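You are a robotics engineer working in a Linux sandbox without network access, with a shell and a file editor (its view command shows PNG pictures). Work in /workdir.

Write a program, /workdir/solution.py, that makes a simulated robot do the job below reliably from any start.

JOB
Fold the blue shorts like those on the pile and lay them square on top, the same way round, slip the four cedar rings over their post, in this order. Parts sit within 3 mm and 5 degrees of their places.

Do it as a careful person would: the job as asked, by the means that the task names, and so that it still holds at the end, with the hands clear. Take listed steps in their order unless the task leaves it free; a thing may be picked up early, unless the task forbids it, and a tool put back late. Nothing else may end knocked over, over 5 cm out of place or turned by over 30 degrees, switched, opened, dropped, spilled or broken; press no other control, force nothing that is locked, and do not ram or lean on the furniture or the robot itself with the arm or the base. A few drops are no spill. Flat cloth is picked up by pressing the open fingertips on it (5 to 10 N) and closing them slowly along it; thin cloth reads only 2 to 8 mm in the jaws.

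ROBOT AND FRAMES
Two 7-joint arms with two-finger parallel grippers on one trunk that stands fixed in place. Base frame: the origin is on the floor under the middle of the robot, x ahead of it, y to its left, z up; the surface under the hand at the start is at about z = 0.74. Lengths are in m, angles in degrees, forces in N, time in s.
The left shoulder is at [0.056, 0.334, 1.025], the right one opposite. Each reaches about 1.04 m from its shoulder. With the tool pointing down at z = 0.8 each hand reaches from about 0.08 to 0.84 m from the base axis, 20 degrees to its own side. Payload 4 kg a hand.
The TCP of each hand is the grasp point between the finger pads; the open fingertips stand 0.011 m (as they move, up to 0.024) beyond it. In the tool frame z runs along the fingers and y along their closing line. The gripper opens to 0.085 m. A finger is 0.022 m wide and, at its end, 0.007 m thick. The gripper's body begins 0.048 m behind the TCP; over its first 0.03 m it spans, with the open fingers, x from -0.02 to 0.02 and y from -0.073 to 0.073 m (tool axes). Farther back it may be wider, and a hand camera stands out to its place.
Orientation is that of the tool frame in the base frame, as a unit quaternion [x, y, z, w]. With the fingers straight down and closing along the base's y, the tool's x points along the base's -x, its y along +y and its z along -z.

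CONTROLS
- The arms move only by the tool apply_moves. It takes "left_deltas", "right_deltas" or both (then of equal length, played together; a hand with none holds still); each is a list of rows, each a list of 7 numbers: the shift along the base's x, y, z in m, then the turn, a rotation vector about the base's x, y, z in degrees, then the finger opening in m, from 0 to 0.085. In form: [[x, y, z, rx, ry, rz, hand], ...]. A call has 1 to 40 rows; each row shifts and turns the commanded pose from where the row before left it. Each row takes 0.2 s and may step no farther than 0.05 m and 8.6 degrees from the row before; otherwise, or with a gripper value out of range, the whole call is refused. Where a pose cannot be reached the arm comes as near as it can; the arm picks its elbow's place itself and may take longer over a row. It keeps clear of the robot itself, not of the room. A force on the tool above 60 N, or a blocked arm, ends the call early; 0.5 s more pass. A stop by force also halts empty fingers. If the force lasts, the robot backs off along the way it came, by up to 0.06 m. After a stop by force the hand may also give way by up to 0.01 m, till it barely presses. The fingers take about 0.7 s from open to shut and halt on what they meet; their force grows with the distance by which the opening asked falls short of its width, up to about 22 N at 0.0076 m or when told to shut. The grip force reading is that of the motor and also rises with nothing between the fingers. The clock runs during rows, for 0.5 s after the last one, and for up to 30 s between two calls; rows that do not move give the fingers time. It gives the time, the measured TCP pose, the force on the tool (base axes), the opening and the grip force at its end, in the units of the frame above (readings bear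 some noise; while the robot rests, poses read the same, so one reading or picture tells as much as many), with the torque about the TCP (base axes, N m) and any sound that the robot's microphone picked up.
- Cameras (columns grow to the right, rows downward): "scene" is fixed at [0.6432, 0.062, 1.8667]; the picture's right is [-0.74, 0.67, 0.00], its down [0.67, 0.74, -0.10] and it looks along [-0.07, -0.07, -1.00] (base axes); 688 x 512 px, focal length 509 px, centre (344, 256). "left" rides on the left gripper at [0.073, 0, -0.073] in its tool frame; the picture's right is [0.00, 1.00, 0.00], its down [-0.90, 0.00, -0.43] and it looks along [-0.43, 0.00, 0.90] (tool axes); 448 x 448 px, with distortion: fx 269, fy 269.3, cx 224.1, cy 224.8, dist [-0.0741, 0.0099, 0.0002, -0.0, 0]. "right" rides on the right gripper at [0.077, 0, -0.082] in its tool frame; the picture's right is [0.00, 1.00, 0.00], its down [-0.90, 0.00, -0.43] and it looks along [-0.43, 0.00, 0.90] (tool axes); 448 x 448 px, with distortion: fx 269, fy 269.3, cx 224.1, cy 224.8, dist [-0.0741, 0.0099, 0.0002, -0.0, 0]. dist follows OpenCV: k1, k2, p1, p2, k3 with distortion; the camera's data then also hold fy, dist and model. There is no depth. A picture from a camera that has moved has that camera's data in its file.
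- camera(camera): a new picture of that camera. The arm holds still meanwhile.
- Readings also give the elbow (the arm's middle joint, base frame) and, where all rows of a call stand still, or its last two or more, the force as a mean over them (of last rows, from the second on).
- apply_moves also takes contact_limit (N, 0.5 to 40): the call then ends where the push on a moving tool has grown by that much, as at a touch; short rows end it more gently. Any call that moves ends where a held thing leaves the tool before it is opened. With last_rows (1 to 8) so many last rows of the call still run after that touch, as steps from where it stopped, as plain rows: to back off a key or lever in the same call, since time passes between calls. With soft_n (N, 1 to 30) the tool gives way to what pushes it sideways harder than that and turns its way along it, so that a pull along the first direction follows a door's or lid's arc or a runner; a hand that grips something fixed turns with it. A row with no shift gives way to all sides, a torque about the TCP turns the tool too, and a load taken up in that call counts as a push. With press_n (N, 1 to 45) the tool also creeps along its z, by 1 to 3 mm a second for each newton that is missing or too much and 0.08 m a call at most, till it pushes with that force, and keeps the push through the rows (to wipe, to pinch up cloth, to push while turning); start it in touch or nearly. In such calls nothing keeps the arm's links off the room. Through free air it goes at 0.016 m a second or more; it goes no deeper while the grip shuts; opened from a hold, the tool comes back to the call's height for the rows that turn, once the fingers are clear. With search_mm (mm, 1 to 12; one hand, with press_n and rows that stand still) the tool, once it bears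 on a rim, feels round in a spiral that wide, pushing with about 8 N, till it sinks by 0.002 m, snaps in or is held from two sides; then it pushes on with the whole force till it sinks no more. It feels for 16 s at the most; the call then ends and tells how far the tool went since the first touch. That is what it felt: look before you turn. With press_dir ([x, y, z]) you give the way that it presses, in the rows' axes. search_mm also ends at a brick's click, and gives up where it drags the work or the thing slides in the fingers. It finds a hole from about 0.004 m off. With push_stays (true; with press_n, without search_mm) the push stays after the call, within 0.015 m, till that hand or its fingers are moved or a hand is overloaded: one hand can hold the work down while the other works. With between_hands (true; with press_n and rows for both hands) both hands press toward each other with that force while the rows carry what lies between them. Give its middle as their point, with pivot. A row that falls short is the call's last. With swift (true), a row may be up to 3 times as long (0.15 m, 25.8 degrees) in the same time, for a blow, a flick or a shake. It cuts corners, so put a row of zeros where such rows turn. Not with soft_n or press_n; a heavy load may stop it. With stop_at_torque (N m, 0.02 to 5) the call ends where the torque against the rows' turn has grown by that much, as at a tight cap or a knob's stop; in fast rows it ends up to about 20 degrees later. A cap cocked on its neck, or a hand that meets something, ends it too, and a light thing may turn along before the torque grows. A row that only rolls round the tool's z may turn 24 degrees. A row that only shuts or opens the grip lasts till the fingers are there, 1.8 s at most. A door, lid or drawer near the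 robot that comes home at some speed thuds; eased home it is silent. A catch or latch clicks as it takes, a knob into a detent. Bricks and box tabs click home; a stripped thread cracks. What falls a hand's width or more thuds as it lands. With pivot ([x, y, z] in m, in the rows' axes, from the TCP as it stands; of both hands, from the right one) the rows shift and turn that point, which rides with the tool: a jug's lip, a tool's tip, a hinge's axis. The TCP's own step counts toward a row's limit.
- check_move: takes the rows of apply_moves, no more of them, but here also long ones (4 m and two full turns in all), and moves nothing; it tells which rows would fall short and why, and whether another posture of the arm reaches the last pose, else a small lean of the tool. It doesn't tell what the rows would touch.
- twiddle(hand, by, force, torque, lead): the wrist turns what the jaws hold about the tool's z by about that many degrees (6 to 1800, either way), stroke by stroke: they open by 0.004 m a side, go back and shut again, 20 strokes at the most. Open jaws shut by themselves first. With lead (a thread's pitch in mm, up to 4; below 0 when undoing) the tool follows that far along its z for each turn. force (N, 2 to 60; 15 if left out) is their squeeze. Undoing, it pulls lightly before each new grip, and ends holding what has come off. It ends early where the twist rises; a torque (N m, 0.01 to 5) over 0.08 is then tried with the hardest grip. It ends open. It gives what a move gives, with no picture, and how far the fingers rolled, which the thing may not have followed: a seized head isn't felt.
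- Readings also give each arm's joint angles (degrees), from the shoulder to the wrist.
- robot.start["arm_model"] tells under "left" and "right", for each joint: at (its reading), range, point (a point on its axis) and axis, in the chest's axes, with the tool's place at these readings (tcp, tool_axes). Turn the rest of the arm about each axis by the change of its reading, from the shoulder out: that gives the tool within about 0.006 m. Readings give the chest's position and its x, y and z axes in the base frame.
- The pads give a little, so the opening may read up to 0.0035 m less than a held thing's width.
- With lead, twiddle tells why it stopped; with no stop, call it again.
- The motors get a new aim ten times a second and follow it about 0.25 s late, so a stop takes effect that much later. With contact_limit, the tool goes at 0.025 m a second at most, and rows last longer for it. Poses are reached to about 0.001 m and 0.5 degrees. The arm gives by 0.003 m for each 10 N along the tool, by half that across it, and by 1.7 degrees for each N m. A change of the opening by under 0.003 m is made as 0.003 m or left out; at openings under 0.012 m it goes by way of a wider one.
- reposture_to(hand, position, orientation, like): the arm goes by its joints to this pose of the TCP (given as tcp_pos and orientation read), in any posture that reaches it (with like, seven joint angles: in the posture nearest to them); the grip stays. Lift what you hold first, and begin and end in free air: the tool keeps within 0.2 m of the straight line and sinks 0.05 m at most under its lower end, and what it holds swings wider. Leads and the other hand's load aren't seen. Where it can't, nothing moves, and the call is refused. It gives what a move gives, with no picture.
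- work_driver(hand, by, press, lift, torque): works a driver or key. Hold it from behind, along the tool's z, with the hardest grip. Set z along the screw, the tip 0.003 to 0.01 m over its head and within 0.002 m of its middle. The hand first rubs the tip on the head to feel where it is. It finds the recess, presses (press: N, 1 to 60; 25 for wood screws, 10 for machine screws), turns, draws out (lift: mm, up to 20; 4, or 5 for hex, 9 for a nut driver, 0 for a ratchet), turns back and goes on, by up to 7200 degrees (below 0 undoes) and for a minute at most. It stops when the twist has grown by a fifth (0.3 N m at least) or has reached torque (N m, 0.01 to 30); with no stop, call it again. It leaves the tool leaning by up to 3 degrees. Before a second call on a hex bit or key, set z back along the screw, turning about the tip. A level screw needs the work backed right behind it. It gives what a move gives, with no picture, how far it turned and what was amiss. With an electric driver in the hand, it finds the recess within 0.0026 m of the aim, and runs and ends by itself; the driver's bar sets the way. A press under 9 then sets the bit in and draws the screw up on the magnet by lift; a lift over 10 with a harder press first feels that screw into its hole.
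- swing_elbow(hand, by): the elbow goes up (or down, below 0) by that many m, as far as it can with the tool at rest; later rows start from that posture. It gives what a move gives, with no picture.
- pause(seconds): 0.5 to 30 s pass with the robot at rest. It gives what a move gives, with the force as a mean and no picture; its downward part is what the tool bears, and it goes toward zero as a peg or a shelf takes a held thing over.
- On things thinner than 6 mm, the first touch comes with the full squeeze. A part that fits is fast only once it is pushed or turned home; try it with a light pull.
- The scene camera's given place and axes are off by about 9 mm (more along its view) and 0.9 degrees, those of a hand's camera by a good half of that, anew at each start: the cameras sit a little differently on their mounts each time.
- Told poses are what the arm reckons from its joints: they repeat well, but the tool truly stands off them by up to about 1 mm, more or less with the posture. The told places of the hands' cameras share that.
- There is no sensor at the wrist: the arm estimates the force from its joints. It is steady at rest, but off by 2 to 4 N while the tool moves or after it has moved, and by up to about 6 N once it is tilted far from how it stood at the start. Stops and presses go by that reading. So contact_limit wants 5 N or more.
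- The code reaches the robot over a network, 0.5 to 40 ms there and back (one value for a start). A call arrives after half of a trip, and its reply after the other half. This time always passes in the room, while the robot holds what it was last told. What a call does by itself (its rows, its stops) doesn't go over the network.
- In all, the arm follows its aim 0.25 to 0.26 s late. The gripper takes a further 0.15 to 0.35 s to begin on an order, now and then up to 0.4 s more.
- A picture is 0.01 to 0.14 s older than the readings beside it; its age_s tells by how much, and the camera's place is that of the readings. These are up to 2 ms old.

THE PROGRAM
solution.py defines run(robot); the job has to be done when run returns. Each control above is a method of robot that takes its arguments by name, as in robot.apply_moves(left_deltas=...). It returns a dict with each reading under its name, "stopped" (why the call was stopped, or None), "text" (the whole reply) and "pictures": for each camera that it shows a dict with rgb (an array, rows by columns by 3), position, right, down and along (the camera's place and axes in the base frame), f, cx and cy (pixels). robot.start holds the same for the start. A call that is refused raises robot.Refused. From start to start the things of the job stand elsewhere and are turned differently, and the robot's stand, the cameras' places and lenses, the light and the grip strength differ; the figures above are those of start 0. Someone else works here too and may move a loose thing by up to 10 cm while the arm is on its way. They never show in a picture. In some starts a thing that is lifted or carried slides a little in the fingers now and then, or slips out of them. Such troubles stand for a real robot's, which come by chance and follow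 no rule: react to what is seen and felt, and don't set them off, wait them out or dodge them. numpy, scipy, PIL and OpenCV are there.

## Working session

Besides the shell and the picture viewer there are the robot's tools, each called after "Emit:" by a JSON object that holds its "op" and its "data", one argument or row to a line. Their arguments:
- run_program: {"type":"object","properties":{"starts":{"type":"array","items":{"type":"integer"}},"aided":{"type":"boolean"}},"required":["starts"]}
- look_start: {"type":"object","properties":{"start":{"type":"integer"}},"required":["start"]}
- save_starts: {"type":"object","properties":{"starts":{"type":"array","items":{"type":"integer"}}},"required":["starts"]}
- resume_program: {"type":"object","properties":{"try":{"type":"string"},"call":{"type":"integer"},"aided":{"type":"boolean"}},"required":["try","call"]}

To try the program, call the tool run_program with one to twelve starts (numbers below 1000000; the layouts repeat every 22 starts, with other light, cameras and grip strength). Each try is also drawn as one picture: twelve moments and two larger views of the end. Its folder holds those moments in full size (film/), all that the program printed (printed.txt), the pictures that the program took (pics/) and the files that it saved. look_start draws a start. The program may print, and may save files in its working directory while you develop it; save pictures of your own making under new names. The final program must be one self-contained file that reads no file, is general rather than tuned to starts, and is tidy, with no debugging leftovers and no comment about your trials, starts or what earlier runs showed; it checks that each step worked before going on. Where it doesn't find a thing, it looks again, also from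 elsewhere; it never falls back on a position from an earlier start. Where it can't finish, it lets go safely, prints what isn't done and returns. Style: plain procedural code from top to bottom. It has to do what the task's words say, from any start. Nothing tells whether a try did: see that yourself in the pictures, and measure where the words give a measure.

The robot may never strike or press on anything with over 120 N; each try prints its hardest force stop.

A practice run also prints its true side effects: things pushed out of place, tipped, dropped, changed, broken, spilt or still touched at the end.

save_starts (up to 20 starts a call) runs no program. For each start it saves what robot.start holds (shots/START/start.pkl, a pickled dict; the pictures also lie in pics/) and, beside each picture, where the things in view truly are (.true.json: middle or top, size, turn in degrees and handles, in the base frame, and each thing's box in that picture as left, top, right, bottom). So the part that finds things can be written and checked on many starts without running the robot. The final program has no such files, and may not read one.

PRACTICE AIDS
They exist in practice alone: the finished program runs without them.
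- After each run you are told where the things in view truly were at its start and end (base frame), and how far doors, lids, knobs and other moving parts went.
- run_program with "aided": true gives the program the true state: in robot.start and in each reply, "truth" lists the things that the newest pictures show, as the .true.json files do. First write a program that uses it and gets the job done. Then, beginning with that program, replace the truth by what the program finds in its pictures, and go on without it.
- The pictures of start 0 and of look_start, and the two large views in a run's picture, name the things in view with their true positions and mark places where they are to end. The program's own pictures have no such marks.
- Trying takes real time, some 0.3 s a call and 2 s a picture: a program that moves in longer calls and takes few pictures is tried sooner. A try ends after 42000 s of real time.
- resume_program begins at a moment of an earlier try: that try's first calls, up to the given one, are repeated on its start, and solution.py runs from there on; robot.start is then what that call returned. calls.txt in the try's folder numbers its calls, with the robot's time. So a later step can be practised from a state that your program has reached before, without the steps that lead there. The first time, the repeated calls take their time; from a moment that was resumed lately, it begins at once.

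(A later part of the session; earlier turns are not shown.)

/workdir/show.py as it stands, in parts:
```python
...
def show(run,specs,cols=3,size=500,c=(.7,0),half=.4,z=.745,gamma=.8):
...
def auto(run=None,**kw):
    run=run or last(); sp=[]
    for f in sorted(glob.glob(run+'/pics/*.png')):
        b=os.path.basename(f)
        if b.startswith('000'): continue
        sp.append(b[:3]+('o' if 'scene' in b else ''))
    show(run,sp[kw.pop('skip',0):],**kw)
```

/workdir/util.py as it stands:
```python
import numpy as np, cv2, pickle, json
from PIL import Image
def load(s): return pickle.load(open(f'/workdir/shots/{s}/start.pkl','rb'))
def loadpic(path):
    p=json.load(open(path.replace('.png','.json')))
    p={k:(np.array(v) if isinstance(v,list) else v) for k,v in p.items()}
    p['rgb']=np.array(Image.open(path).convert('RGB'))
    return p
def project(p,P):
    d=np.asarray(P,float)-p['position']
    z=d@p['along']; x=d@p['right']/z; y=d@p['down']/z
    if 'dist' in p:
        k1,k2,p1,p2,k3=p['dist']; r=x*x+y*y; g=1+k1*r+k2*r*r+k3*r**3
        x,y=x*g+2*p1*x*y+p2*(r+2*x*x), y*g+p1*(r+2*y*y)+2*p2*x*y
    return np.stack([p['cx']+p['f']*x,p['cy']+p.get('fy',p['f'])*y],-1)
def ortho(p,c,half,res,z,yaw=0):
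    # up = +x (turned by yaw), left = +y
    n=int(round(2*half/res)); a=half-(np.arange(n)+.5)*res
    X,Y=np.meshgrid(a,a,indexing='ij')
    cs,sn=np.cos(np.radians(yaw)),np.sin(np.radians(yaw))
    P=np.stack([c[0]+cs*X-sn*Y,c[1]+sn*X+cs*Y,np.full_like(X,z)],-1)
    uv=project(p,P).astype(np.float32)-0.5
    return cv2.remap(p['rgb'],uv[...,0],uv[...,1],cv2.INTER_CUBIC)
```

```bash
cd /workdir; cat src/base0.py src/base1.py src/base2.py; cat src/e9.py
```

```text
import numpy as np, time, cv2
from scipy.spatial.transform import Rotation as Rot
S={}
def init(robot):
    S['robot']=robot; S['r']=robot.start
    S['grip']={h:(0.085 if robot.start[h+'_finger_gap']>.08 else (0.0 if robot.start[h+'_finger_gap']<.015 else robot.start[h+'_finger_gap'])) for h in ('left','right')}
    S['t0']=time.time()
def pos(h): return np.array(S['r'][h+'_tcp_pos'])
def rot(h): return Rot.from_quat(S['r'][h+'_orientation'])
def tool(z,x):
    z=np.array(z,float); z/=np.linalg.norm(z); x=np.array(x,float); x=x-z*(x@z); x/=np.linalg.norm(x)
    return Rot.from_matrix(np.stack([x,np.cross(z,x),z],1))
def down(yaw=0): return Rot.from_euler('z',yaw,degrees=True)*tool([0,0,-1],[-1,0,0])
def status(tag=''):
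    r=S['r']
    print(f"[{tag}] t={r['time_s']} real={time.time()-S['t0']:.0f}",*[f"{h[0]}:{np.round(r[h+'_tcp_pos'],3).tolist()} F{r[h+'_force']} g{r[h+'_finger_gap']}" for h in ('left','right')])
    extra=[l for l in r['text'].split('\n') if l and not l.startswith(('stops so far','left_','right_','chest','time_s')) and 'allow a turn' not in l]
    if extra: print('    ',extra)
def path(ways,step=.04,turn=8.,**kw):
    # ways: {hand:[(pos,rot,grip) ...]} equal lengths
    cur={h:(pos(h),rot(h),S['grip'][h]) for h in ways}
    rows={h:[] for h in ways}
    for k in range(len(next(iter(ways.values())))):
        n=1; tg={}
        for h in ways:
            w=list(ways[h][k])+[None]*4
            p=cur[h][0] if w[0] is None else np.array(w[0],float); R=cur[h][1] if w[1] is None else w[1]; g=cur[h][2] if w[2] is None else w[2]
            dv=(R*cur[h][1].inv()).as_rotvec(degrees=True)
            n=max(n,int(np.ceil(np.linalg.norm(p-cur[h][0])/step)),int(np.ceil(np.linalg.norm(dv)/turn)),w[3] or 1)
            tg[h]=(p,R,g,dv)
        for h in ways:
            p,R,g,dv=tg[h]
            for i in range(n):
                rows[h].append([*map(float,(p-cur[h][0])/n),*map(float,dv/n),float(cur[h][2]+(g-cur[h][2])*(i+1)/n)])
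            cur[h]=(p,R,g)
    N=len(next(iter(rows.values())))
    for a in range(0,N,40):
        S['r']=S['robot'].apply_moves(**{h+'_deltas':[[*r[:6],min(max(r[6],0),.085)] for r in rows[h][a:a+40]] for h in ways},**kw)
        for h in ways: S['grip'][h]=min(max(rows[h][a:a+40][-1][6],0),.085)
        if S['r'].get('stopped'): break
    return S['r']
def go(h,p=None,R=None,g=None,n=None,**kw): return path({h:[(p,R,g,n)]},**kw)
def cam(c):
    r=S['robot'].camera(camera=c); S['truth']=r.get('truth'); return r['pictures'][c]
def shorts():
    for t in S.get('truth') or []:
        if t['name']=='blue shorts': return t
def tell():
    t=shorts()
    if t: print('   TRUTH',{k:t.get(k) for k in ('own_corners','neck','lies_open','top_z')})
def look_at(eye,target,up):
    # tool pose so that the camera at eye looks at target; picture's up along 'up'
    a=np.array(target,float)-eye; a/=np.linalg.norm(a); d=-np.array(up,float); d-=a*(d@a); d/=np.linalg.norm(d); r=np.cross(d,a)
    C=np.stack([r,d,a],1); Ct=np.array([[0,1,0],[-.902,0,-.432],[-.432,0,.902]]).T
    R=Rot.from_matrix(C@np.linalg.inv(Ct))
    return np.array(eye)-R.apply([.075,0,-.078]),R
SH={'left':np.array([.056,.334,1.025]),'right':np.array([.059,-.335,1.025])}
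UP,FORE,HAND=.4208,.3143,.3095
ZT=.74
def unit(v): v=np.array(v,float); return v/np.linalg.norm(v)
def margin(h,p,z):
    w=np.array(p)-HAND*z-SH[h]; d=np.linalg.norm(w)
    if d>UP+FORE-.012: return (UP+FORE-.012-d)*300
    u=w/d; n=unit(np.array([0,0,1.])-u*u[2]); a=(UP*UP-FORE*FORE+d*d)/(2*d)
    if abs(a)>UP: return -50
    el=a*u+np.sqrt(UP*UP-a*a)*n; f=unit(w-el)
    return min(110-np.degrees(np.arccos(np.clip(f@z,-1,1))),(UP+FORE-.012-d)*300+1e-3, (d-.29)*300)
def nat(h,p,close=None,pmin=0,flat=True):
    """tool pose at p: least pitch that reaches; close = heading (deg) of closing line (kept level)"""
    e=np.array(p)-SH[h]; e[2]=0; e=unit(e)
    if close is not None:
        t=np.array([np.sin(np.radians(close)),-np.cos(np.radians(close)),0.]); t=t if t@e>=0 else -t
    else: t=e
    best=None
    for pit in np.arange(pmin,121,2.):
        z=t*np.sin(np.radians(pit))-np.array([0,0,np.cos(np.radians(pit))])
        m=margin(h,p,z)
        if best is None or m>best[0]: best=(m,pit,z)
        if m>0: break
    m,pit,z=best
    if m<0: print('   !! out of reach',h,np.round(p,3),m)
    return tool(z,t*np.cos(np.radians(pit))+np.array([0,0,np.sin(np.radians(pit))]))
def ext(g): return .024-.93*(.057-np.sqrt(.057**2-(g/2-.005)**2))
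def tipdrop(R,g):
    m=R.as_matrix(); return -m[2,2]*ext(g)+abs(m[2,0])*.010
def tipshift(R,g):
    m=R.as_matrix(); v=m[:,2]*ext(g)-m[:,0]*.010*np.clip(m[2,0]*4,-1,1); v[2]=0; return v
def flip():
    # turn both hands so that the cameras are on the far side
    w={}
    for h,s in (('left',1),('right',-1)):
        p=pos(h); q=p.copy(); q[2]=1.0
        w[h]=[(p+(q-p)*k/3,down(s*55*k),None) for k in (1,2,3)]
    path(w,turn=25,swift=True)
def pinch(spec,op=.05,depth=.001,n=5,hover=.05):
    # spec: {hand:(xy,close_heading[,z])}
    A,B,C={}, {}, {}
    for h,sp in spec.items():
        xy,cl=sp[:2]; zz=sp[2] if len(sp)>2 else ZT
        R=nat(h,[xy[0],xy[1],zz+.02+hover],cl,pmin=sp[3] if len(sp)>3 else 0)
        p=np.array([xy[0],xy[1],zz+depth])-tipshift(R,0.01)
        A[h]=[(p+[0,0,hover+tipdrop(R,op)],R,op)]
        B[h]=[(p+[0,0,.008+tipdrop(R,op)],R,op,2),(p+[0,0,tipdrop(R,op)],R,op,1)]
        C[h]=[(p+[0,0,tipdrop(R,.02)],R,0.0),(None,None,0,1)]
    path({h:A[h]+B[h] for h in A}); status('pressed'); path(C); status('pinched')
def line(h,a,b,close,n=4,pmin=0):
    return [(np.array(a)+(np.array(b)-np.array(a))*k/n,nat(h,np.array(a)+(np.array(b)-np.array(a))*k/n,close,pmin)) for k in range(1,n+1)]
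def which():
    import os
    return os.getcwd()
def sweep(h,edge,inward,xdir,bite=.032,op=.055,tilt=6,zb=ZT,n=4,press=-.001):
    """outer finger sweeps the edge toward the inner finger, which stays put"""
    d=np.array([inward[0],inward[1],0.]); t=np.radians(tilt)
    z=d*np.sin(t)-np.array([0,0,np.cos(t)])
    xd=np.array([-d[1],d[0],0]); xd=xd if xd@np.array(xdir)>0 else -xd
    R=tool(z,xd); y=d*np.cos(t)+np.array([0,0,np.sin(t)])
    def at(g):
        outer=np.array([edge[0],edge[1],zb+press])+d*(bite-g)
        return outer+y*(g/2+.004)-d*.004-z*ext(g)
    path({h:[(at(op)+[0,0,.05],R,op)]})
    path({h:[(at(op)+[0,0,.008],R,op,2),(at(op),R,op,1)]}); status('pressed')
    gs=np.linspace(op,.012,n+1)[1:]
    path({h:[(at(g),R,g) for g in gs]+[(None,None,0,1)]}); status('swept')
    return R
def hv(a): return np.array([np.cos(np.radians(a)),np.sin(np.radians(a)),0.])
def head(v): return np.degrees(np.arctan2(v[1],v[0]))
def wrap(a): return (a+180)%360-180
def carry(h,p,yaw,pmin=0):
    """tool x at heading yaw, leaning away from the shoulder no more than needed"""
    e=np.array(p)-SH[h]; e[2]=0; e=unit(e); ax=np.array([e[1],-e[0],0]); best=None
    for pit in np.arange(pmin,121,2.):
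        R=Rot.from_rotvec(ax*np.radians(pit))*tool([0,0,-1],hv(yaw)); m=margin(h,p,R.apply([0,0,1]))
        if best is None or m>best[0]: best=(m,R)
        if m>0: break
    if best[0]<0: print('   !! out of reach',h,np.round(p,3),best[0])
    return best[1]
def yaw_of(h):
    R=rot(h); z=R.apply([0,0,1]); ax=np.cross(z,[0,0,-1.]); n=np.linalg.norm(ax)
    if n>1e-6: R=Rot.from_rotvec(ax/n*np.arctan2(n,-z[2]))*R
    return head(R.apply([1,0,0]))
def fast(ways): return path(ways,step=.12,turn=22,swift=True)
def home(*hs):
    fast({h:[(np.array([.42,s*.5,1.0]),carry(h,[.42,s*.5,1.0],0))] for h,s in (('left',1),('right',-1)) if h in hs})
def P3(xy,z): return np.array([xy[0],xy[1],z])
def release(*hs,op=.04):
    path({h:[(None,None,op,1),(pos(h)+[0,0,.05],)] for h in hs})
import os
def proj(p,P):
    d=np.asarray(P,float)-p['position']; z=d@p['along']
    return np.stack([p['cx']+p['f']*(d@p['right'])/z,p['cy']+p['f']*(d@p['down'])/z],-1)
def samp(p,P):
    uv=proj(p,P+S['off']).astype(np.float32)-.5
    if uv.ndim==2: return cv2.remap(np.asarray(p['rgb']),uv[None,:,0],uv[None,:,1],cv2.INTER_LINEAR)[0].astype(float)
    return cv2.remap(np.asarray(p['rgb']),uv[...,0],uv[...,1],cv2.INTER_LINEAR).astype(float)
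def blue(p,P):
    c=samp(p,P); return (c[...,2]-c[...,0])/(c.sum(-1)+20)>.1
def calib(p):
    S['off']=np.zeros(3); o=[]
    g=np.arange(-.075,.075,.002); X,Y=np.meshgrid(g,g)
    for t in S['truth']:
        if t['name'] in ('cedar ring','ring post'):
            c=samp(p,np.dstack([X+t['centre'][0],Y+t['centre'][1],X*0+.752])); m=(c[...,0]-c[...,2])/(c.sum(-1)+20)>.2
            if m.sum()>150: o.append([X[m].mean(),Y[m].mean(),0])
    S['off']=np.median(o,0); print('off',np.round(o,3).tolist())
def look():
    p=cam('scene'); tell(); t=shorts(); return p,np.array(t['own_corners']),np.array(t['neck']),np.array(t['centre'])
def away(*hs): fast({h:[(np.array([.36,s*.46,.98]),carry(h,[.36,s*.46,.98],0))] for h,s in (('left',1),('right',-1)) if h in hs})
def two(pts,y0,**kw):
    W={'left':[],'right':[]}
    for l,r in pts:
        a=head(np.array(l)-r)
        W['left'].append((np.array(l),carry('left',l,y0['left']+a))); W['right'].append((np.array(r),carry('right',r,y0['right']+a)))
    return path(W,**{'step':.05,**kw})
def pair(c,a,sep): return np.array(c)+hv(a)*sep/2,np.array(c)-hv(a)*sep/2
def rel():
    a=head(pos('left')-pos('right')); return {h:yaw_of(h)-a for h in ('left','right')}
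def shake(d):
    S['r']=S['robot'].apply_moves(swift=True,**{h+'_deltas':[[*map(float,np.array(d)*k),0,0,0,0] for k in (1,0,-1,0,1,0,-1,0)] for h in ('left','right')})
def spread(a,b,mode,cl=(90,90)):
    pinch({'left':(a,cl[0]),'right':(b,cl[1])},op=.05)
    sep=np.linalg.norm(pos('left')-pos('right')); sep=min(max(sep,.28),.5); a0=head(pos('left')-pos('right')); c0=(pos('left')+pos('right'))/2
    if a0<-90: a0+=360
    y0={'left':-90,'right':-90}; W={h:[(P3(pos(h),.92),carry(h,P3(pos(h),.92),0))] for h in y0}
    for h,p,q in zip(y0,pair(P3(c0,1.1),(a0+90)/2,sep),pair([.72,0,1.25],90,sep)): W[h]+=[(p,carry(h,p,0)),(q,carry(h,q,0))]
    path(W,step=.05); status('up')
    if mode==2: shake([0,0,-.07])
    if mode>=1:
        two([pair([.72,0,1.25],90,.56)],y0,contact_limit=7); sep=np.linalg.norm(pos('left')-pos('right'))-.02; status('taut'); print('sep',sep)
    look()
    two([pair([.92,0,1.2],90,sep),pair([.72,0,.95],90,sep),pair([.53,0,.79],90,sep)],y0); release('left','right',op=.05); away('left','right')
def sweep2(h,edge,inward,xdir,bite=.04,tilt=6):
    op=bite+.02; d=unit(P3(inward,0)); t=np.radians(tilt); z=d*np.sin(t)-np.array([0,0,np.cos(t)])
    xd=np.array([-d[1],d[0],0]); xd=xd if xd@np.array(xdir)>0 else -xd
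    y=d*np.cos(t)+np.array([0,0,np.sin(t)]); z0=z
    for pit in np.radians(np.arange(0,60,2)):
        z=z0*np.cos(pit)+xd*np.sin(pit)
        if margin(h,P3(edge,.81)-xd*.02,z)>2: break
    R=tool(z,xd)
    def at(g): return P3(edge,ZT-.0005+.01*np.sin(pit))+d*(bite-g)+y*(g/2+.004)-d*.004-z*ext(g)+xd*.01*min(1,4*pit)
    print('  sweep margin',margin(h,at(op)+[0,0,.04],z))
    path({h:[(at(op)+[0,0,.04],R,op),(at(op)+[0,0,.008],R,op,2),(at(op),R,op,1)]},step=.05); status('pressed')
    path({h:[(at(g),R,g) for g in np.linspace(op,.014,4)[1:]]+[(None,None,0,1)]}); status('swept')
def ipair(p,N,O):
    a=unit(P3((O[0]+O[1])/2-N,0)); b=np.array([-a[1],a[0],0]); N=P3(N,.745)
    L=np.arange(.3,.5,.002); ends=[L[np.nonzero(blue(p,N+L[:,None]*a+b*s))[0][-1]] for s in (-.09,.09)]; e=min(ends)-.022
    s=np.arange(-.07,.07,.001); gap=s[~blue(p,N+a*e+s[:,None]*b)]; print('ends',ends,'gap',(gap.min(),gap.max()) if len(gap) else None)
    return N+a*e+b*(gap.mean() if len(gap) else 0)
def centre_lay():
    y0=rel(); L=np.linalg.norm((pos('left')-pos('right'))[:2])-.008; l,r=pos('left'),pos('right')
    pts=[(P3(l,.9),P3(r,.88)),(P3(l,1.07),P3(r,1.02))]
    for x,zl,zr in ((.52,1.07,1.02),(.56,1.02,.97),(.66,.91,.88),(.78,.778,.778)): pts.append((np.array([x,-.12+L,zl]),np.array([x,-.12,zr])))
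    two(pts[:3],y0); status('hang'); look(); two(pts[3:],y0); status('folded'); release('left','right',op=.05); away('left','right')
def run(robot):
    init(robot); k=int(os.getcwd().split('start')[-1])//22
    mode,F,G,bite=[(0,1,1,.04),(1,1,2,.04),(2,3,1,.04),(0,3,2,.05),(1,4,1,.04),(2,4,2,.04),(1,5,1,.05),(2,5,2,.04),(1,1,1,.05),(1,3,1,.03),(0,5,1,.03),(2,1,2,.04)][k%12]
    print('VARIANT',mode,F,G,bite)
    flip(); away('left','right'); p,O,N,Cn=look(); calib(p)
    spread([.553,.024],[.816,-.072],mode)
    for it in range(3):
        p,O,N,Cn=look()
        if np.linalg.norm(O[2]-O[3])>.27 and O[2:,2].max()<.772: break
        a,b=sorted(O[:2],key=lambda q:-q[1]); spread((a+unit(Cn-a)*.02)[:2],(b+unit(Cn-b)*.02)[:2],1)
    W1,W2=sorted(O[2:],key=lambda q:q[1]+.3*q[0]); u=unit(P3(W2-W1,0)); d=np.array([-u[1],u[0],0]); hd=head(u); print('body side',d@(Cn-N))
    u1,u2=unit(P3(N-W1,0)),unit(P3(N-W2,0))
    pinch({'left':((W2+u2*.02+d*.016)[:2],max(hd,45)),'right':((W1+u1*.02+d*.016)[:2],hd)},op=.04)
    sep=.303; c1=np.array([.745,-.12,.774]); dl=hv(90); y0=rel(); c0=(pos('left')+pos('right'))/2; s0=min(sep,np.linalg.norm(pos('left')-pos('right')))
    two([pair(P3(c0,.92),hd,s0),pair([.70,.08,1.15],hd/2,sep),pair(c1+dl*.33+[0,0,.48],0,sep)],y0); status('hang')
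    if k%2: shake([0,.05,0])
    look()
    two([pair(c1+dl*a+[0,0,z],0,sep) for a,z in ((.5,.46),(.44,.41),(.30,.28),(.15,.12),(0,0))],y0); status('laid')
    if F in (1,3): release('left','right'); away('left','right')
    elif F==4: release('right'); away('right')
    else: release('left'); away('left')
    p,O,N,Cn=look(); On,Of=sorted(O[:2],key=lambda p:p[0]); Wn,Wf=sorted(O[2:],key=lambda p:p[0])
    def arc(h,a,b,yaw): return [(x,carry(h,x,yaw)) for x in [P3(a+(b-a)*f,.768+.01*f+hg*np.linalg.norm((b-a)[:2])) for f,hg in ((.1,.12),(.3,.29),(.5,.42),(.7,.29),(.9,.11),(1,0))]]
    if F==1:
        a=Of+[-.015,-.016,0]; b=P3([2*N[0]-a[0],a[1]],0); w=Wf+[-.015,.02,0]; w2=P3([2*N[0]-w[0],w[1]],0)
        pinch({'left':(a,90),'right':(w,90)},op=.04,depth=-.0005)
        path({'left':arc('left',a,b,yaw_of('left')),'right':arc('right',w,w2,yaw_of('right'))},step=.05); release('left','right'); away('left','right'); look()
        W={}
        for h,f in (('left',.75),('right',.15)):
            q=w2+(b-w2)*f; R=tool([0,0,-1],[1,0,0]); z=.749+.024
            W[h]=[(P3(q+[.10,0,0],z+.04),R,0),(P3(q+[.10,0,0],z),R,0,2),(P3(q+[-.06,0,0],z),R,0,6),(P3(q+[-.07,0,0],z+.05),R,0)]
        path(W,step=.05); status('wiped'); away('left','right')
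    if F==3:
        I=ipair(p,N,O); sweep2('right',N,I-N,[1,0,0],bite=bite-.005,tilt=3); pinch({'left':(I,head(I-N)+90)},op=.085,depth=.001,hover=.03); centre_lay()
    if F==4:
        a=pos('left'); path({'left':arc('left',a,a-[sep+.005,0,0],yaw_of('left'))},step=.05); release('left'); away('left')
    if F==5:
        I=ipair(p,N,O); pinch({'left':(I,head(I-N)+90)},op=.085,depth=.001,hover=.03); go('left',pos('left')+[0,0,.03])
        a=pos('right'); path({'right':arc('right',a,a+[sep+.005,0,0],yaw_of('right'))},step=.05); release('right'); away('right')
        p,O,N,Cn=look(); pinch({'right':(N+[.012,.018,0],0)},op=.05,depth=0); centre_lay()
    p,O,N,Cn=look()
    Wm=(O[2]+O[3])/2; e=unit(P3(Wm-N,0)); dd=np.array([e[1],-e[0],0]); print('half waist',np.linalg.norm(Wm-N),'chirality',dd@(Cn-N))
    A=hv(-9.5); Bv=hv(-99.5); K=np.array([.724,-.245,0])
    def slay(Lh,zs): return [(a,zs+h+.022) for a,h in ((.25,Lh+.03),(.22,Lh-.01),(.10,Lh-.04),(-.045,Lh-.198),(.05,Lh-.225),(.15,Lh-.32),(Lh-.186,.012))]
    if G==1:
        sweep2('right',N+e*.11,dd,[1,0,0],bite=bite); cam('right'); yw=yaw_of('right'); yp=yw+wrap(head(-A)-head(dd)); q=pos('right')
        W=[(x,carry('right',x,y)) for x,y in ((q+[0,.03,.12],yw),(q+[0,.05,.32],yw),(np.array([.76,-.15,1.26]),(yw+yp)/2))]
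        T=[K+A*a+Bv*.115+[0,0,z] for a,z in slay(.46-bite,.772)]
        path({'right':W+[(T[0],carry('right',T[0],yp))]},step=.05); status('hang')
        go('left',[.5,.05,1.0],tool([.45,-.4,.45],[0,0,1])); cam('left'); look()
        path({'right':[(x,carry('right',x,yp)) for x in T[1:4]]},step=.04); cam('left'); look()
        path({'right':[(x,carry('right',x,yp)) for x in T[4:]]},step=.04); status('onpile'); cam('left')
        path({'right':[(None,None,.06,1),(pos('right')+[.01,0,.06],)]}); away('right'); cam('left')
    else:
        pinch({'left':((N+e*.018+dd*.016)[:2],head(e)+20),'right':((Wm-e*.015+dd*.016)[:2],head(e))},op=.05,depth=0)
        y0=rel(); l,r=pos('left'),pos('right'); sep=np.linalg.norm((l-r)[:2]); c0=(l+r)/2; D=A*np.sin(.35)+Bv*np.cos(.35); K0=K-D*.42
        T=[pair(K0+A*a+Bv*.095+[0,0,z],80.5,sep) for a,z in slay(.435,.742)]
        two([pair(c0+[0,.03,.12],head(l-r),sep),pair(c0+[0,.08,.32],head(l-r),sep),pair([.72,.03,1.24],45,sep),T[0]],y0); status('hang'); look()
        two(T[1:],y0,step=.04); status('packet'); release('left','right',op=.05); away('left','right')
        p,O,N,Cn=look(); o=min(O[:2],key=lambda q:q[1]); s=o-A*.018-Bv*.018
        pinch({'right':(s[:2],head(Bv))},op=.05,depth=0); q=pos('right'); t=K+A*.168+Bv*.282; yw=yaw_of('right')
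        path({'right':[(x,carry('right',x,yw)) for x in (q+D*.02+[0,0,.05],P3(t-D*.03,q[2]+.052),P3(t,q[2]+.034))]},step=.03); status('slid')
        release('right',op=.05); away('right')
    look()
    P,R=look_at(np.array([.72,-.40,1.2]),[.76,-.40,.77],[1,0,0]); fast({'right':[(P,R,.085)]}); cam('right'); away('right')
```

```bash
cd /workdir; for s in 11 77 99; do ls runs/015_start$s/pics/*.png | xargs -n1 basename | tr '\n' ' '; echo; done; python -c "
from show import *
auto('/workdir/runs/015_start11',cols=5,size=330,c=(.75,-.1),half=.5)"
```

```text
000_left.png 000_right.png 000_scene.png 004_scene.png 009_scene.png 014_scene.png 020_scene.png 025_scene.png 033_scene.png 037_scene.png 040_right.png 044_left.png 045_scene.png 047_left.png 048_scene.png 050_left.png 054_left.png 055_scene.png 057_right.png 
000_left.png 000_right.png 000_scene.png 004_scene.png 009_scene.png 014_scene.png 021_scene.png 027_scene.png 035_scene.png 040_scene.png 045_scene.png 051_scene.png 060_scene.png 062_right.png 
000_left.png 000_right.png 000_scene.png 004_scene.png 011_scene.png 016_scene.png 022_scene.png 027_scene.png 032_scene.png 036_right.png 040_left.png 041_scene.png 043_left.png 044_scene.png 046_left.png 050_left.png 051_scene.png 053_right.png 
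```

View /workdir/v/a.png

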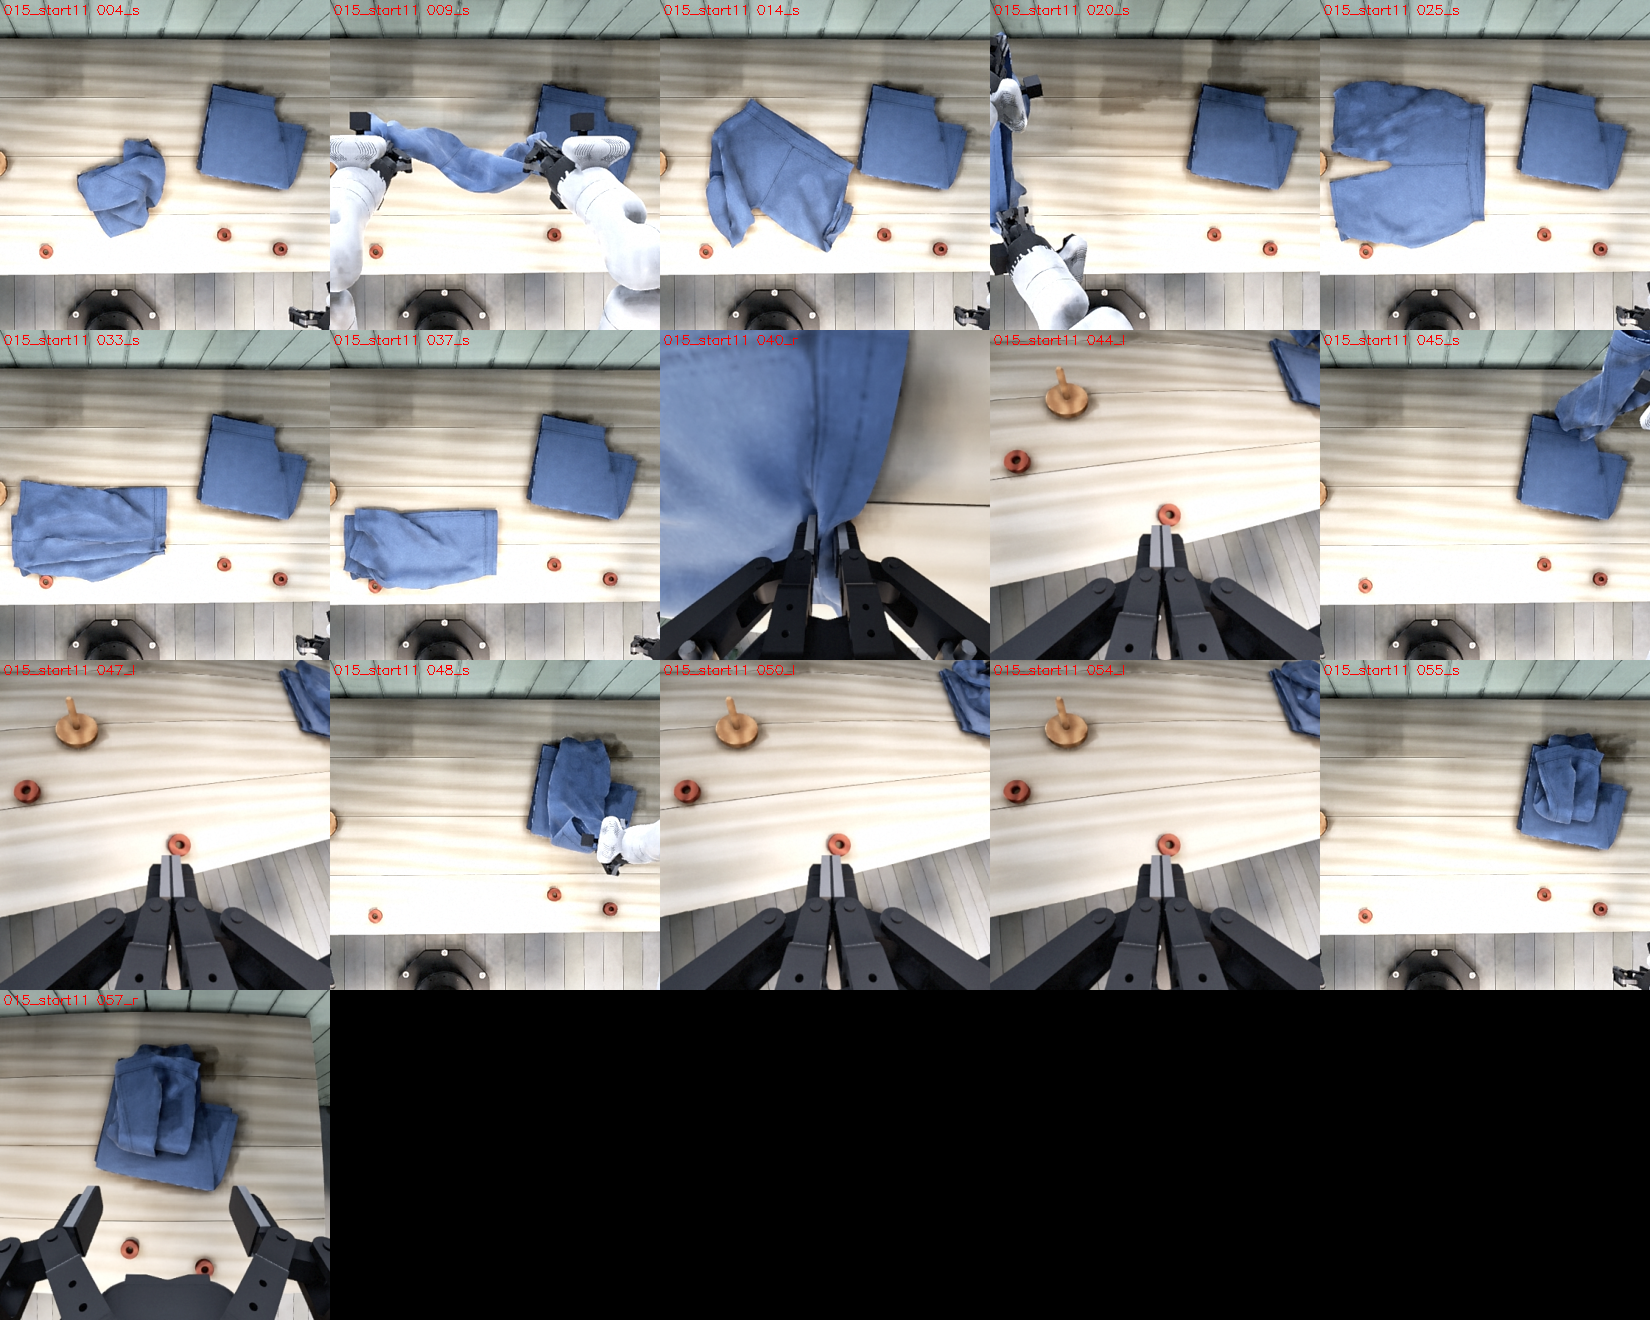

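```bash
cd /workdir; python -c "
from show import *
show('/workdir/runs/015_start77',['014o','021o','027o','035o','040o','045o','051o','060o'],cols=4,size=380,c=(.72,0),half=.5)"
```

```text
(no output)
```

View /workdir/v/a.png

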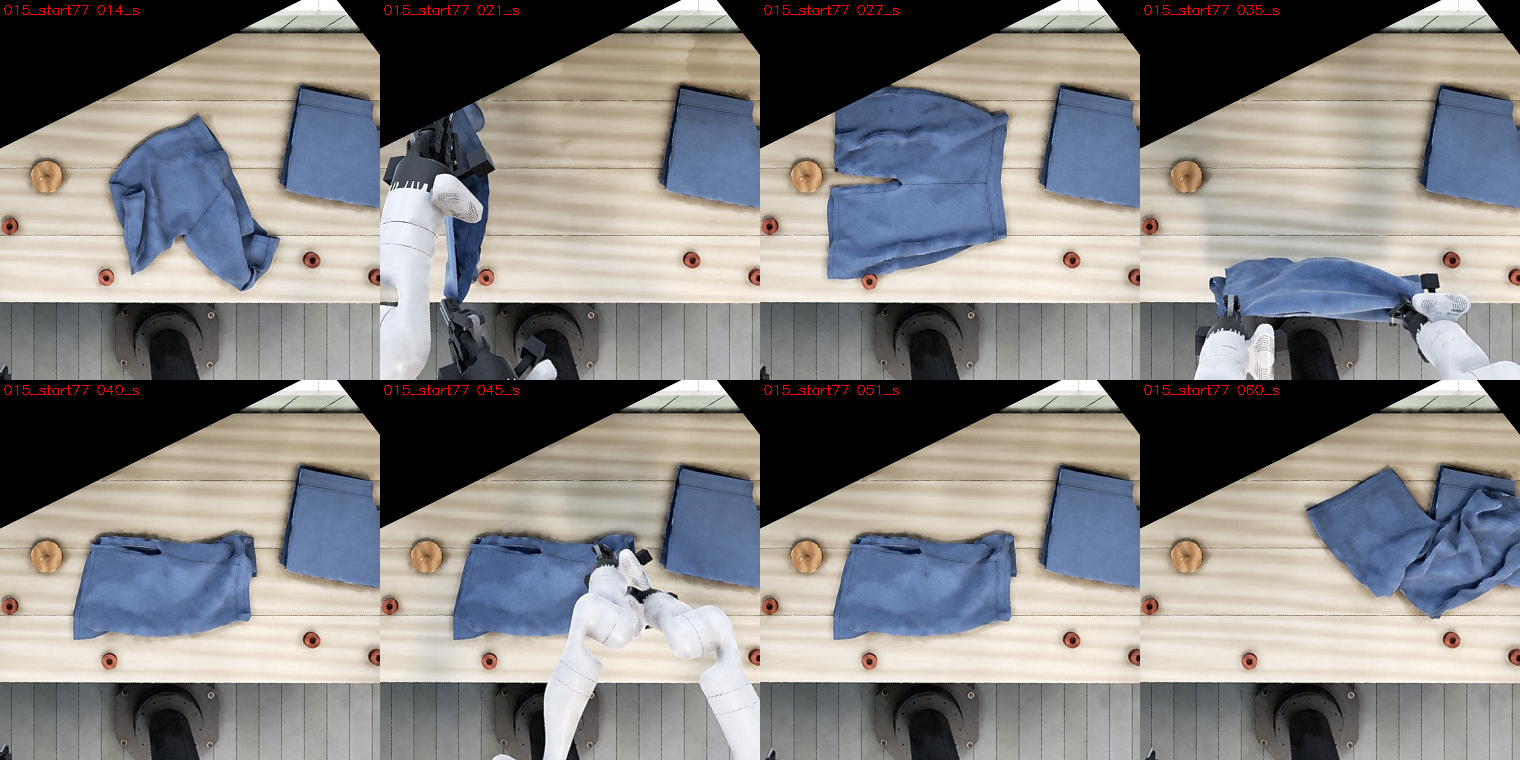

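```bash
cd /workdir; cat lay.py; python - <<'E'
import json,glob
d=json.load(open('shots/0/pics/'+[f.split('/')[-1] for f in glob.glob('shots/0/pics/*scene.true.json')][0]))
print(json.dumps(d)[:3500])
E
tail -c 1800 runs/015_start11/printed.txt; ls runs/015_start11 runs/015_start11/film
```

```text
from util import *
res=.004; half=1.3
tiles=[]
for s in range(22):
    d=load(s)['pictures']
    c=[0.0,0]
    im=None
    for cam in ('left','right','scene'):
        p=d[cam]; n=int(2*half/res); a=half-(np.arange(n)+.5)*res
        X,Y=np.meshgrid(a,a,indexing='ij'); P=np.stack([X,Y,np.full_like(X,.745)],-1)
        dd=P-p['position']; ok=(dd@p['along'])>0.55*np.linalg.norm(dd,axis=-1)
        o=ortho(p,c,half,res,.745); o[~ok]=0
        if im is None: im=o
        else:
            m=o.max(-1)>45; im[m]=o[m]
    im=np.ascontiguousarray(im)
    px=lambda x,y:(int((half-y)/res),int((half-x)/res))
    for sy,col in ((.334,(255,0,0)),(-.334,(0,200,0))):
        for r in (.73,.92): cv2.circle(im,px(.056,sy),int(r/res),col,1)
        cv2.circle(im,px(.056,sy),4,col,-1)
    cv2.putText(im,str(s),(20,30),0,1,(255,255,0),2)
    tiles.append(im[:360,25:-25])
tiles+= [tiles[0]*0]*2
for g in range(2):
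    Image.fromarray(np.vstack([np.hstack(tiles[g*12+3*r:g*12+3*r+3]) for r in range(4)])).save(f'v/lay{g}.png')
{"time_s": 0.0, "things": [{"name": "blue shorts", "centre": [0.654, -0.004, 0.766], "corners": [[0.495, 0.033, 0.751], [0.649, -0.12, 0.772], [0.803, -0.076, 0.745], [0.684, 0.139, 0.75]], "top_z": 0.82, "own_corners": [[0.682, 0.072, 0.741], [0.689, -0.104, 0.741], [0.649, 0.007, 0.761], [0.679, 0.017, 0.768]], "lies_open": 0.21, "neck": [0.695, 0.068, 0.764], "box": [255, 240, 391, 356]}, {"name": "ring post", "centre": [0.663, 0.256, 0.782], "size": [0.084, 0.084, 0.085], "yaw": 16.0, "tilt": 0, "foot_top_z": [0.74, 0.825], "box": [386, 370, 425, 411]}, {"name": "cedar ring", "centre": [0.472, 0.262, 0.747], "size": [0.042, 0.042, 0.015], "yaw": 90.0, "tilt": 0, "foot_top_z": [0.74, 0.755], "box": [461, 321, 481, 341]}, {"name": "cedar ring", "centre": [0.787, 0.353, 0.747], "size": [0.042, 0.042, 0.015], "yaw": 44.0, "tilt": 0, "foot_top_z": [0.74, 0.755], "box": [385, 454, 405, 476]}, {"name": "cedar ring", "centre": [0.578, -0.149, 0.747], "size": [0.042, 0.042, 0.015], "yaw": -119.0, "tilt": 0, "foot_top_z": [0.74, 0.755], "box": [298, 218, 317, 237]}, {"name": "cedar ring", "centre": [0.522, -0.428, 0.747], "size": [0.042, 0.042, 0.015], "yaw": 6.0, "tilt": 0, "foot_top_z": [0.74, 0.755], "box": [233, 114, 253, 134]}]}
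67] F[-0.5, -0.7, 3.6] g0.04
[pinched] t=54.9 real=1541 l:[0.946, 0.278, 0.77] F[1.3, -0.7, 8.7] g0.0068 r:[0.916, -0.109, 0.768] F[-3.1, 1.2, 7.3] g0.0096
   TRUTH {'own_corners': [[0.616, 0.326, 0.755], [0.575, 0.299, 0.741], [0.57, -0.138, 0.75], [0.615, -0.137, 0.761]], 'neck': [0.753, -0.142, 0.742], 'lies_open': 0.5, 'top_z': 0.777}
[wiped] t=70.3 real=1913 l:[0.51, 0.184, 0.822] F[-0.4, -0.4, -0.8] g0.0 r:[0.527, -0.053, 0.822] F[-1.3, -1.0, 0.0] g0.0
   TRUTH {'own_corners': [[0.596, 0.279, 0.756], [0.565, 0.297, 0.741], [0.55, -0.138, 0.749], [0.512, -0.14, 0.749]], 'neck': [0.691, -0.143, 0.763], 'lies_open': 0.42, 'top_z': 0.79}
half waist 0.16066113406795052 chirality 0.22742893955784793
  sweep margin 50.4391800971762
[pressed] t=75.7 real=1951 l:[0.361, 0.459, 0.98] F[-0.2, 0.4, 0.1] g0.0 r:[0.581, -0.132, 0.762] F[-0.7, -0.8, 1.6] g0.06
[swept] t=77.5 real=2033 l:[0.361, 0.459, 0.981] F[-0.3, 0.4, 0.1] g0.0 r:[0.584, -0.108, 0.771] F[-0.5, 0.0, 10.8] g0.0104
[hang] t=82.5 real=2190 l:[0.361, 0.459, 0.98] F[-1.2, 0.1, -0.6] g0.0 r:[0.949, -0.403, 1.238] F[-2.1, -0.1, -0.6] g0.0084
   TRUTH {'own_corners': [[0.986, -0.42, 0.753], [0.984, -0.449, 0.762], [0.972, -0.439, 1.242], [0.926, -0.466, 1.23]], 'neck': [0.997, -0.312, 1.218], 'lies_open': 0.08, 'top_z': 1.244}
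   TRUTH {'own_corners': [[0.987, -0.423, 0.743], [1.001, -0.453, 0.758], [0.681, -0.371, 1.007], [0.679, -0.417, 1.012]], 'neck': [0.728, -0.286, 0.987], 'lies_open': 0.24, 'top_z': 1.023}
[onpile] t=91.8 real=2446 l:[0.41, 0.316, 0.989] F[0.1, 0.7, 0.4] g0.0 r:[0.937, -0.397, 0.814] F[-5.0, 0.3, 9.9] g0.008
   TRUTH {'own_corners': [[0.995, -0.425, 0.741], [1.021, -0.452, 0.752], [0.969, -0.441, 0.791], [0.95, -0.475, 0.806]], 'neck': [0.964, -0.294, 0.796], 'lies_open': 0.19, 'top_z': 0.838}
runs/015_start11:
calls.txt
film
film.png
pics
printed.txt
solution.py

runs/015_start11/film:
00_0s.png
01_5s.png
02_15s.png
03_25s.png
04_37s.png
05_44s.png
06_55s.png
07_64s.png
08_73s.png
09_85s.png
10_96s.png
11_103s.png
```

```bash
cd /workdir; python - <<'E'
import json,glob,numpy as np
for s in range(22):
    T={}
    for f in sorted(glob.glob(f'shots/{s}/pics/*.true.json')):
        for t in json.load(open(f))['things']: T.setdefault(t['name'],[]).append(t)
    names=[n for n in T if n not in('blue shorts','ring post','cedar ring')]
    if s in (1,11): print([T[n][0] for n in names])
    print(s,[(n,sorted({(tuple(t['centre']),t.get('yaw')) for t in T[n]})) for n in names])
E
cat runs/015_start77/printed.txt | cut -c1-220 | tail -32
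```

```text
0 []
[]
1 []
2 []
3 []
4 [('folded shorts', [((0.731, -0.082, 0.764), -83.0)])]
5 []
6 [('folded shorts', [((0.821, -0.346, 0.764), -75.0)])]
7 []
8 [('folded shorts', [((0.728, -0.448, 0.748), -83.0), ((0.734, -0.452, 0.764), -80.0)])]
9 []
10 []
[]
11 []
12 []
13 []
14 []
15 []
16 [('folded shorts', [((0.71, -0.419, 0.748), -72.0), ((0.723, -0.429, 0.764), -69.0)])]
17 []
18 []
19 []
20 [('folded shorts', [((0.399, -0.808, 0.748), -138.0), ((0.405, -0.814, 0.764), -135.0)])]
21 [('folded shorts', [((0.704, -0.332, 0.748), -94.0), ((0.713, -0.333, 0.764), -92.0)])]
body side 0.11822669463209216
[pressed] t=30.2 real=767 l:[0.887, -0.008, 0.766] F[1.9, -1.8, 2.1] g0.0408 r:[0.64, -0.129, 0.767] F[0.3, 0.6, 8.1] g0.0504
[pinched] t=31.9 real=851 l:[0.887, -0.008, 0.767] F[0.2, -0.8, 4.2] g0.0088 r:[0.641, -0.128, 0.77] F[4.0, 1.4, 11.1] g0.0081
[hang] t=35.6 real=1068 l:[0.892, 0.211, 1.253] F[-8.1, -2.5, -4.4] g0.0088 r:[0.594, 0.205, 1.244] F[11.4, -0.4, -4.0] g0.002
   TRUTH {'own_corners': [[0.914, 0.298, 0.817], [0.551, 0.278, 0.749], [0.635, 0.221, 1.2], [0.919, 0.248, 1.243]], 'neck': [0.815, 0.203, 1.144], 'lies_open': 0.15, 'top_z': 1.251}
[laid] t=43.1 real=1430 l:[0.891, -0.126, 0.772] F[-15.1, -0.3, -0.5] g0.0088 r:[0.595, -0.115, 0.781] F[17.3, 1.0, -0.1] g0.0023
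   TRUTH {'own_corners': [[0.965, 0.309, 0.76], [0.498, 0.327, 0.742], [0.612, -0.134, 0.742], [0.926, -0.143, 0.753]], 'neck': [0.786, -0.118, 0.742], 'lies_open': 0.83, 'top_z': 0.781}
ends [np.float64(0.4180000000000001), np.float64(0.45800000000000013)] gap (np.float64(-0.023999999999999966), np.float64(0.007000000000000062))
  sweep margin -2.9708591817482866
[pressed] t=55.3 real=1583 l:[0.361, 0.461, 0.981] F[-0.4, -1.2, 0.1] g0.0408 r:[0.787, -0.106, 0.76] F[0.5, 0.1, 2.1] g0.0657
[swept] t=58.0 real=1649 l:[0.361, 0.461, 0.981] F[-0.2, -0.9, 0.1] g0.0408 r:[0.784, -0.08, 0.767] F[-0.1, -0.2, 2.0] g0.006
[pressed] t=61.6 real=1838 l:[0.746, 0.276, 0.753] F[0.2, -0.4, 2.9] g0.0852 r:[0.784, -0.08, 0.767] F[0.4, 0.4, 2.4] g0.006
[pinched] t=63.8 real=1935 l:[0.746, 0.276, 0.767] F[1.1, -1.4, 4.6] g0.0072 r:[0.784, -0.08, 0.767] F[0.3, 0.6, 3.2] g0.006
[hang] t=67.7 real=2076 l:[0.518, 0.23, 1.066] F[1.5, -1.2, -0.7] g0.004 r:[0.521, -0.121, 1.018] F[0.5, 0.1, -2.1] g0.006
   TRUTH {'own_corners': [[0.532, 0.276, 0.81], [0.504, 0.314, 0.802], [0.499, -0.146, 0.842], [0.541, -0.176, 0.893]], 'neck': [0.514, -0.122, 0.995], 'lies_open': 0.18, 'top_z': 1.064}
[folded] t=70.8 real=2177 l:[0.779, 0.23, 0.778] F[1.0, -1.3, 0.2] g0.004 r:[0.779, -0.121, 0.778] F[0.8, 0.9, -0.6] g0.006
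   TRUTH {'own_corners': [[0.631, 0.276, 0.741], [0.548, 0.313, 0.742], [0.598, -0.148, 0.741], [0.712, -0.176, 0.741]], 'neck': [0.775, -0.133, 0.755], 'lies_open': 0.47, 'top_z': 0.787}
half waist 0.12424572427250766 chirality 0.2043830822935206
[pressed] t=81.9 real=2263 l:[0.758, -0.108, 0.768] F[-3.8, 18.5, 8.3] g0.0501 r:[0.671, -0.159, 0.764] F[1.1, -19.7, 6.3] g0.0497
[pinched] t=82.7 real=2286 l:[0.758, -0.11, 0.77] F[-1.9, 1.3, 3.4] g0.0393 r:[0.673, -0.16, 0.765] F[0.5, -1.2, 1.0] g0.04
     ['stopped in row 2 (left hand): the arm was blocked (hand on the other arm); the commanded pose is now the measured one']
[hang] t=84.6 real=2309 l:[0.763, -0.081, 0.857] F[0.5, -1.3, 0.2] g0.0 r:[0.67, -0.141, 0.851] F[-0.9, -0.1, 0.7] g0.0
     ['stopped in row 3 (left hand): the held thing left the tool; the commanded pose is now the measured one']
   TRUTH {'own_corners': [[0.631, 0.276, 0.741], [0.548, 0.313, 0.742], [0.598, -0.149, 0.741], [0.712, -0.175, 0.742]], 'neck': [0.777, -0.135, 0.752], 'lies_open': 0.47, 'top_z': 0.783}
[packet] t=90.6 real=2330 l:[0.607, 0.139, 1.006] F[-5.9, 12.0, -12.5] g0.0 r:[0.587, 0.024, 1.014] F[6.5, -13.8, 12.9] g0.0
     ['left hand out of reach, approached as far as the arm can: row 21 (row 21: the arm would meet the other arm; short by 0.021 m and 3.0 degrees)']
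   TRUTH {'own_corners': [[0.631, 0.276, 0.741], [0.548, 0.313, 0.742], [0.598, -0.149, 0.741], [0.712, -0.175, 0.742]], 'neck': [0.777, -0.135, 0.752], 'lies_open': 0.47, 'top_z': 0.783}
   !! out of reach right [0.616 0.297 0.81 ] -4.642072224693861
[pressed] t=104.3 real=2381 l:[0.358, 0.442, 0.991] F[0.6, -0.5, 1.4] g0.0504 r:[0.598, 0.3, 0.763] F[-0.9, 1.3, 6.0] g0.0504
[pinched] t=105.5 real=2406 l:[0.358, 0.442, 0.992] F[0.9, -0.6, 1.3] g0.0504 r:[0.601, 0.298, 0.764] F[0.3, 0.1, 6.9] g0.0029
[slid] t=113.7 real=2612 l:[0.358, 0.442, 0.991] F[0.9, -1.2, 1.2] g0.0504 r:[0.844, -0.547, 0.802] F[-3.8, 7.6, 13.3] g0.0032
   TRUTH {'own_corners': [[0.879, 0.068, 0.758], [0.86, -0.513, 0.776], [0.603, -0.264, 0.741], [0.7, -0.235, 0.741]], 'neck': [0.766, -0.206, 0.752], 'lies_open': 0.57, 'top_z': 0.821}
```

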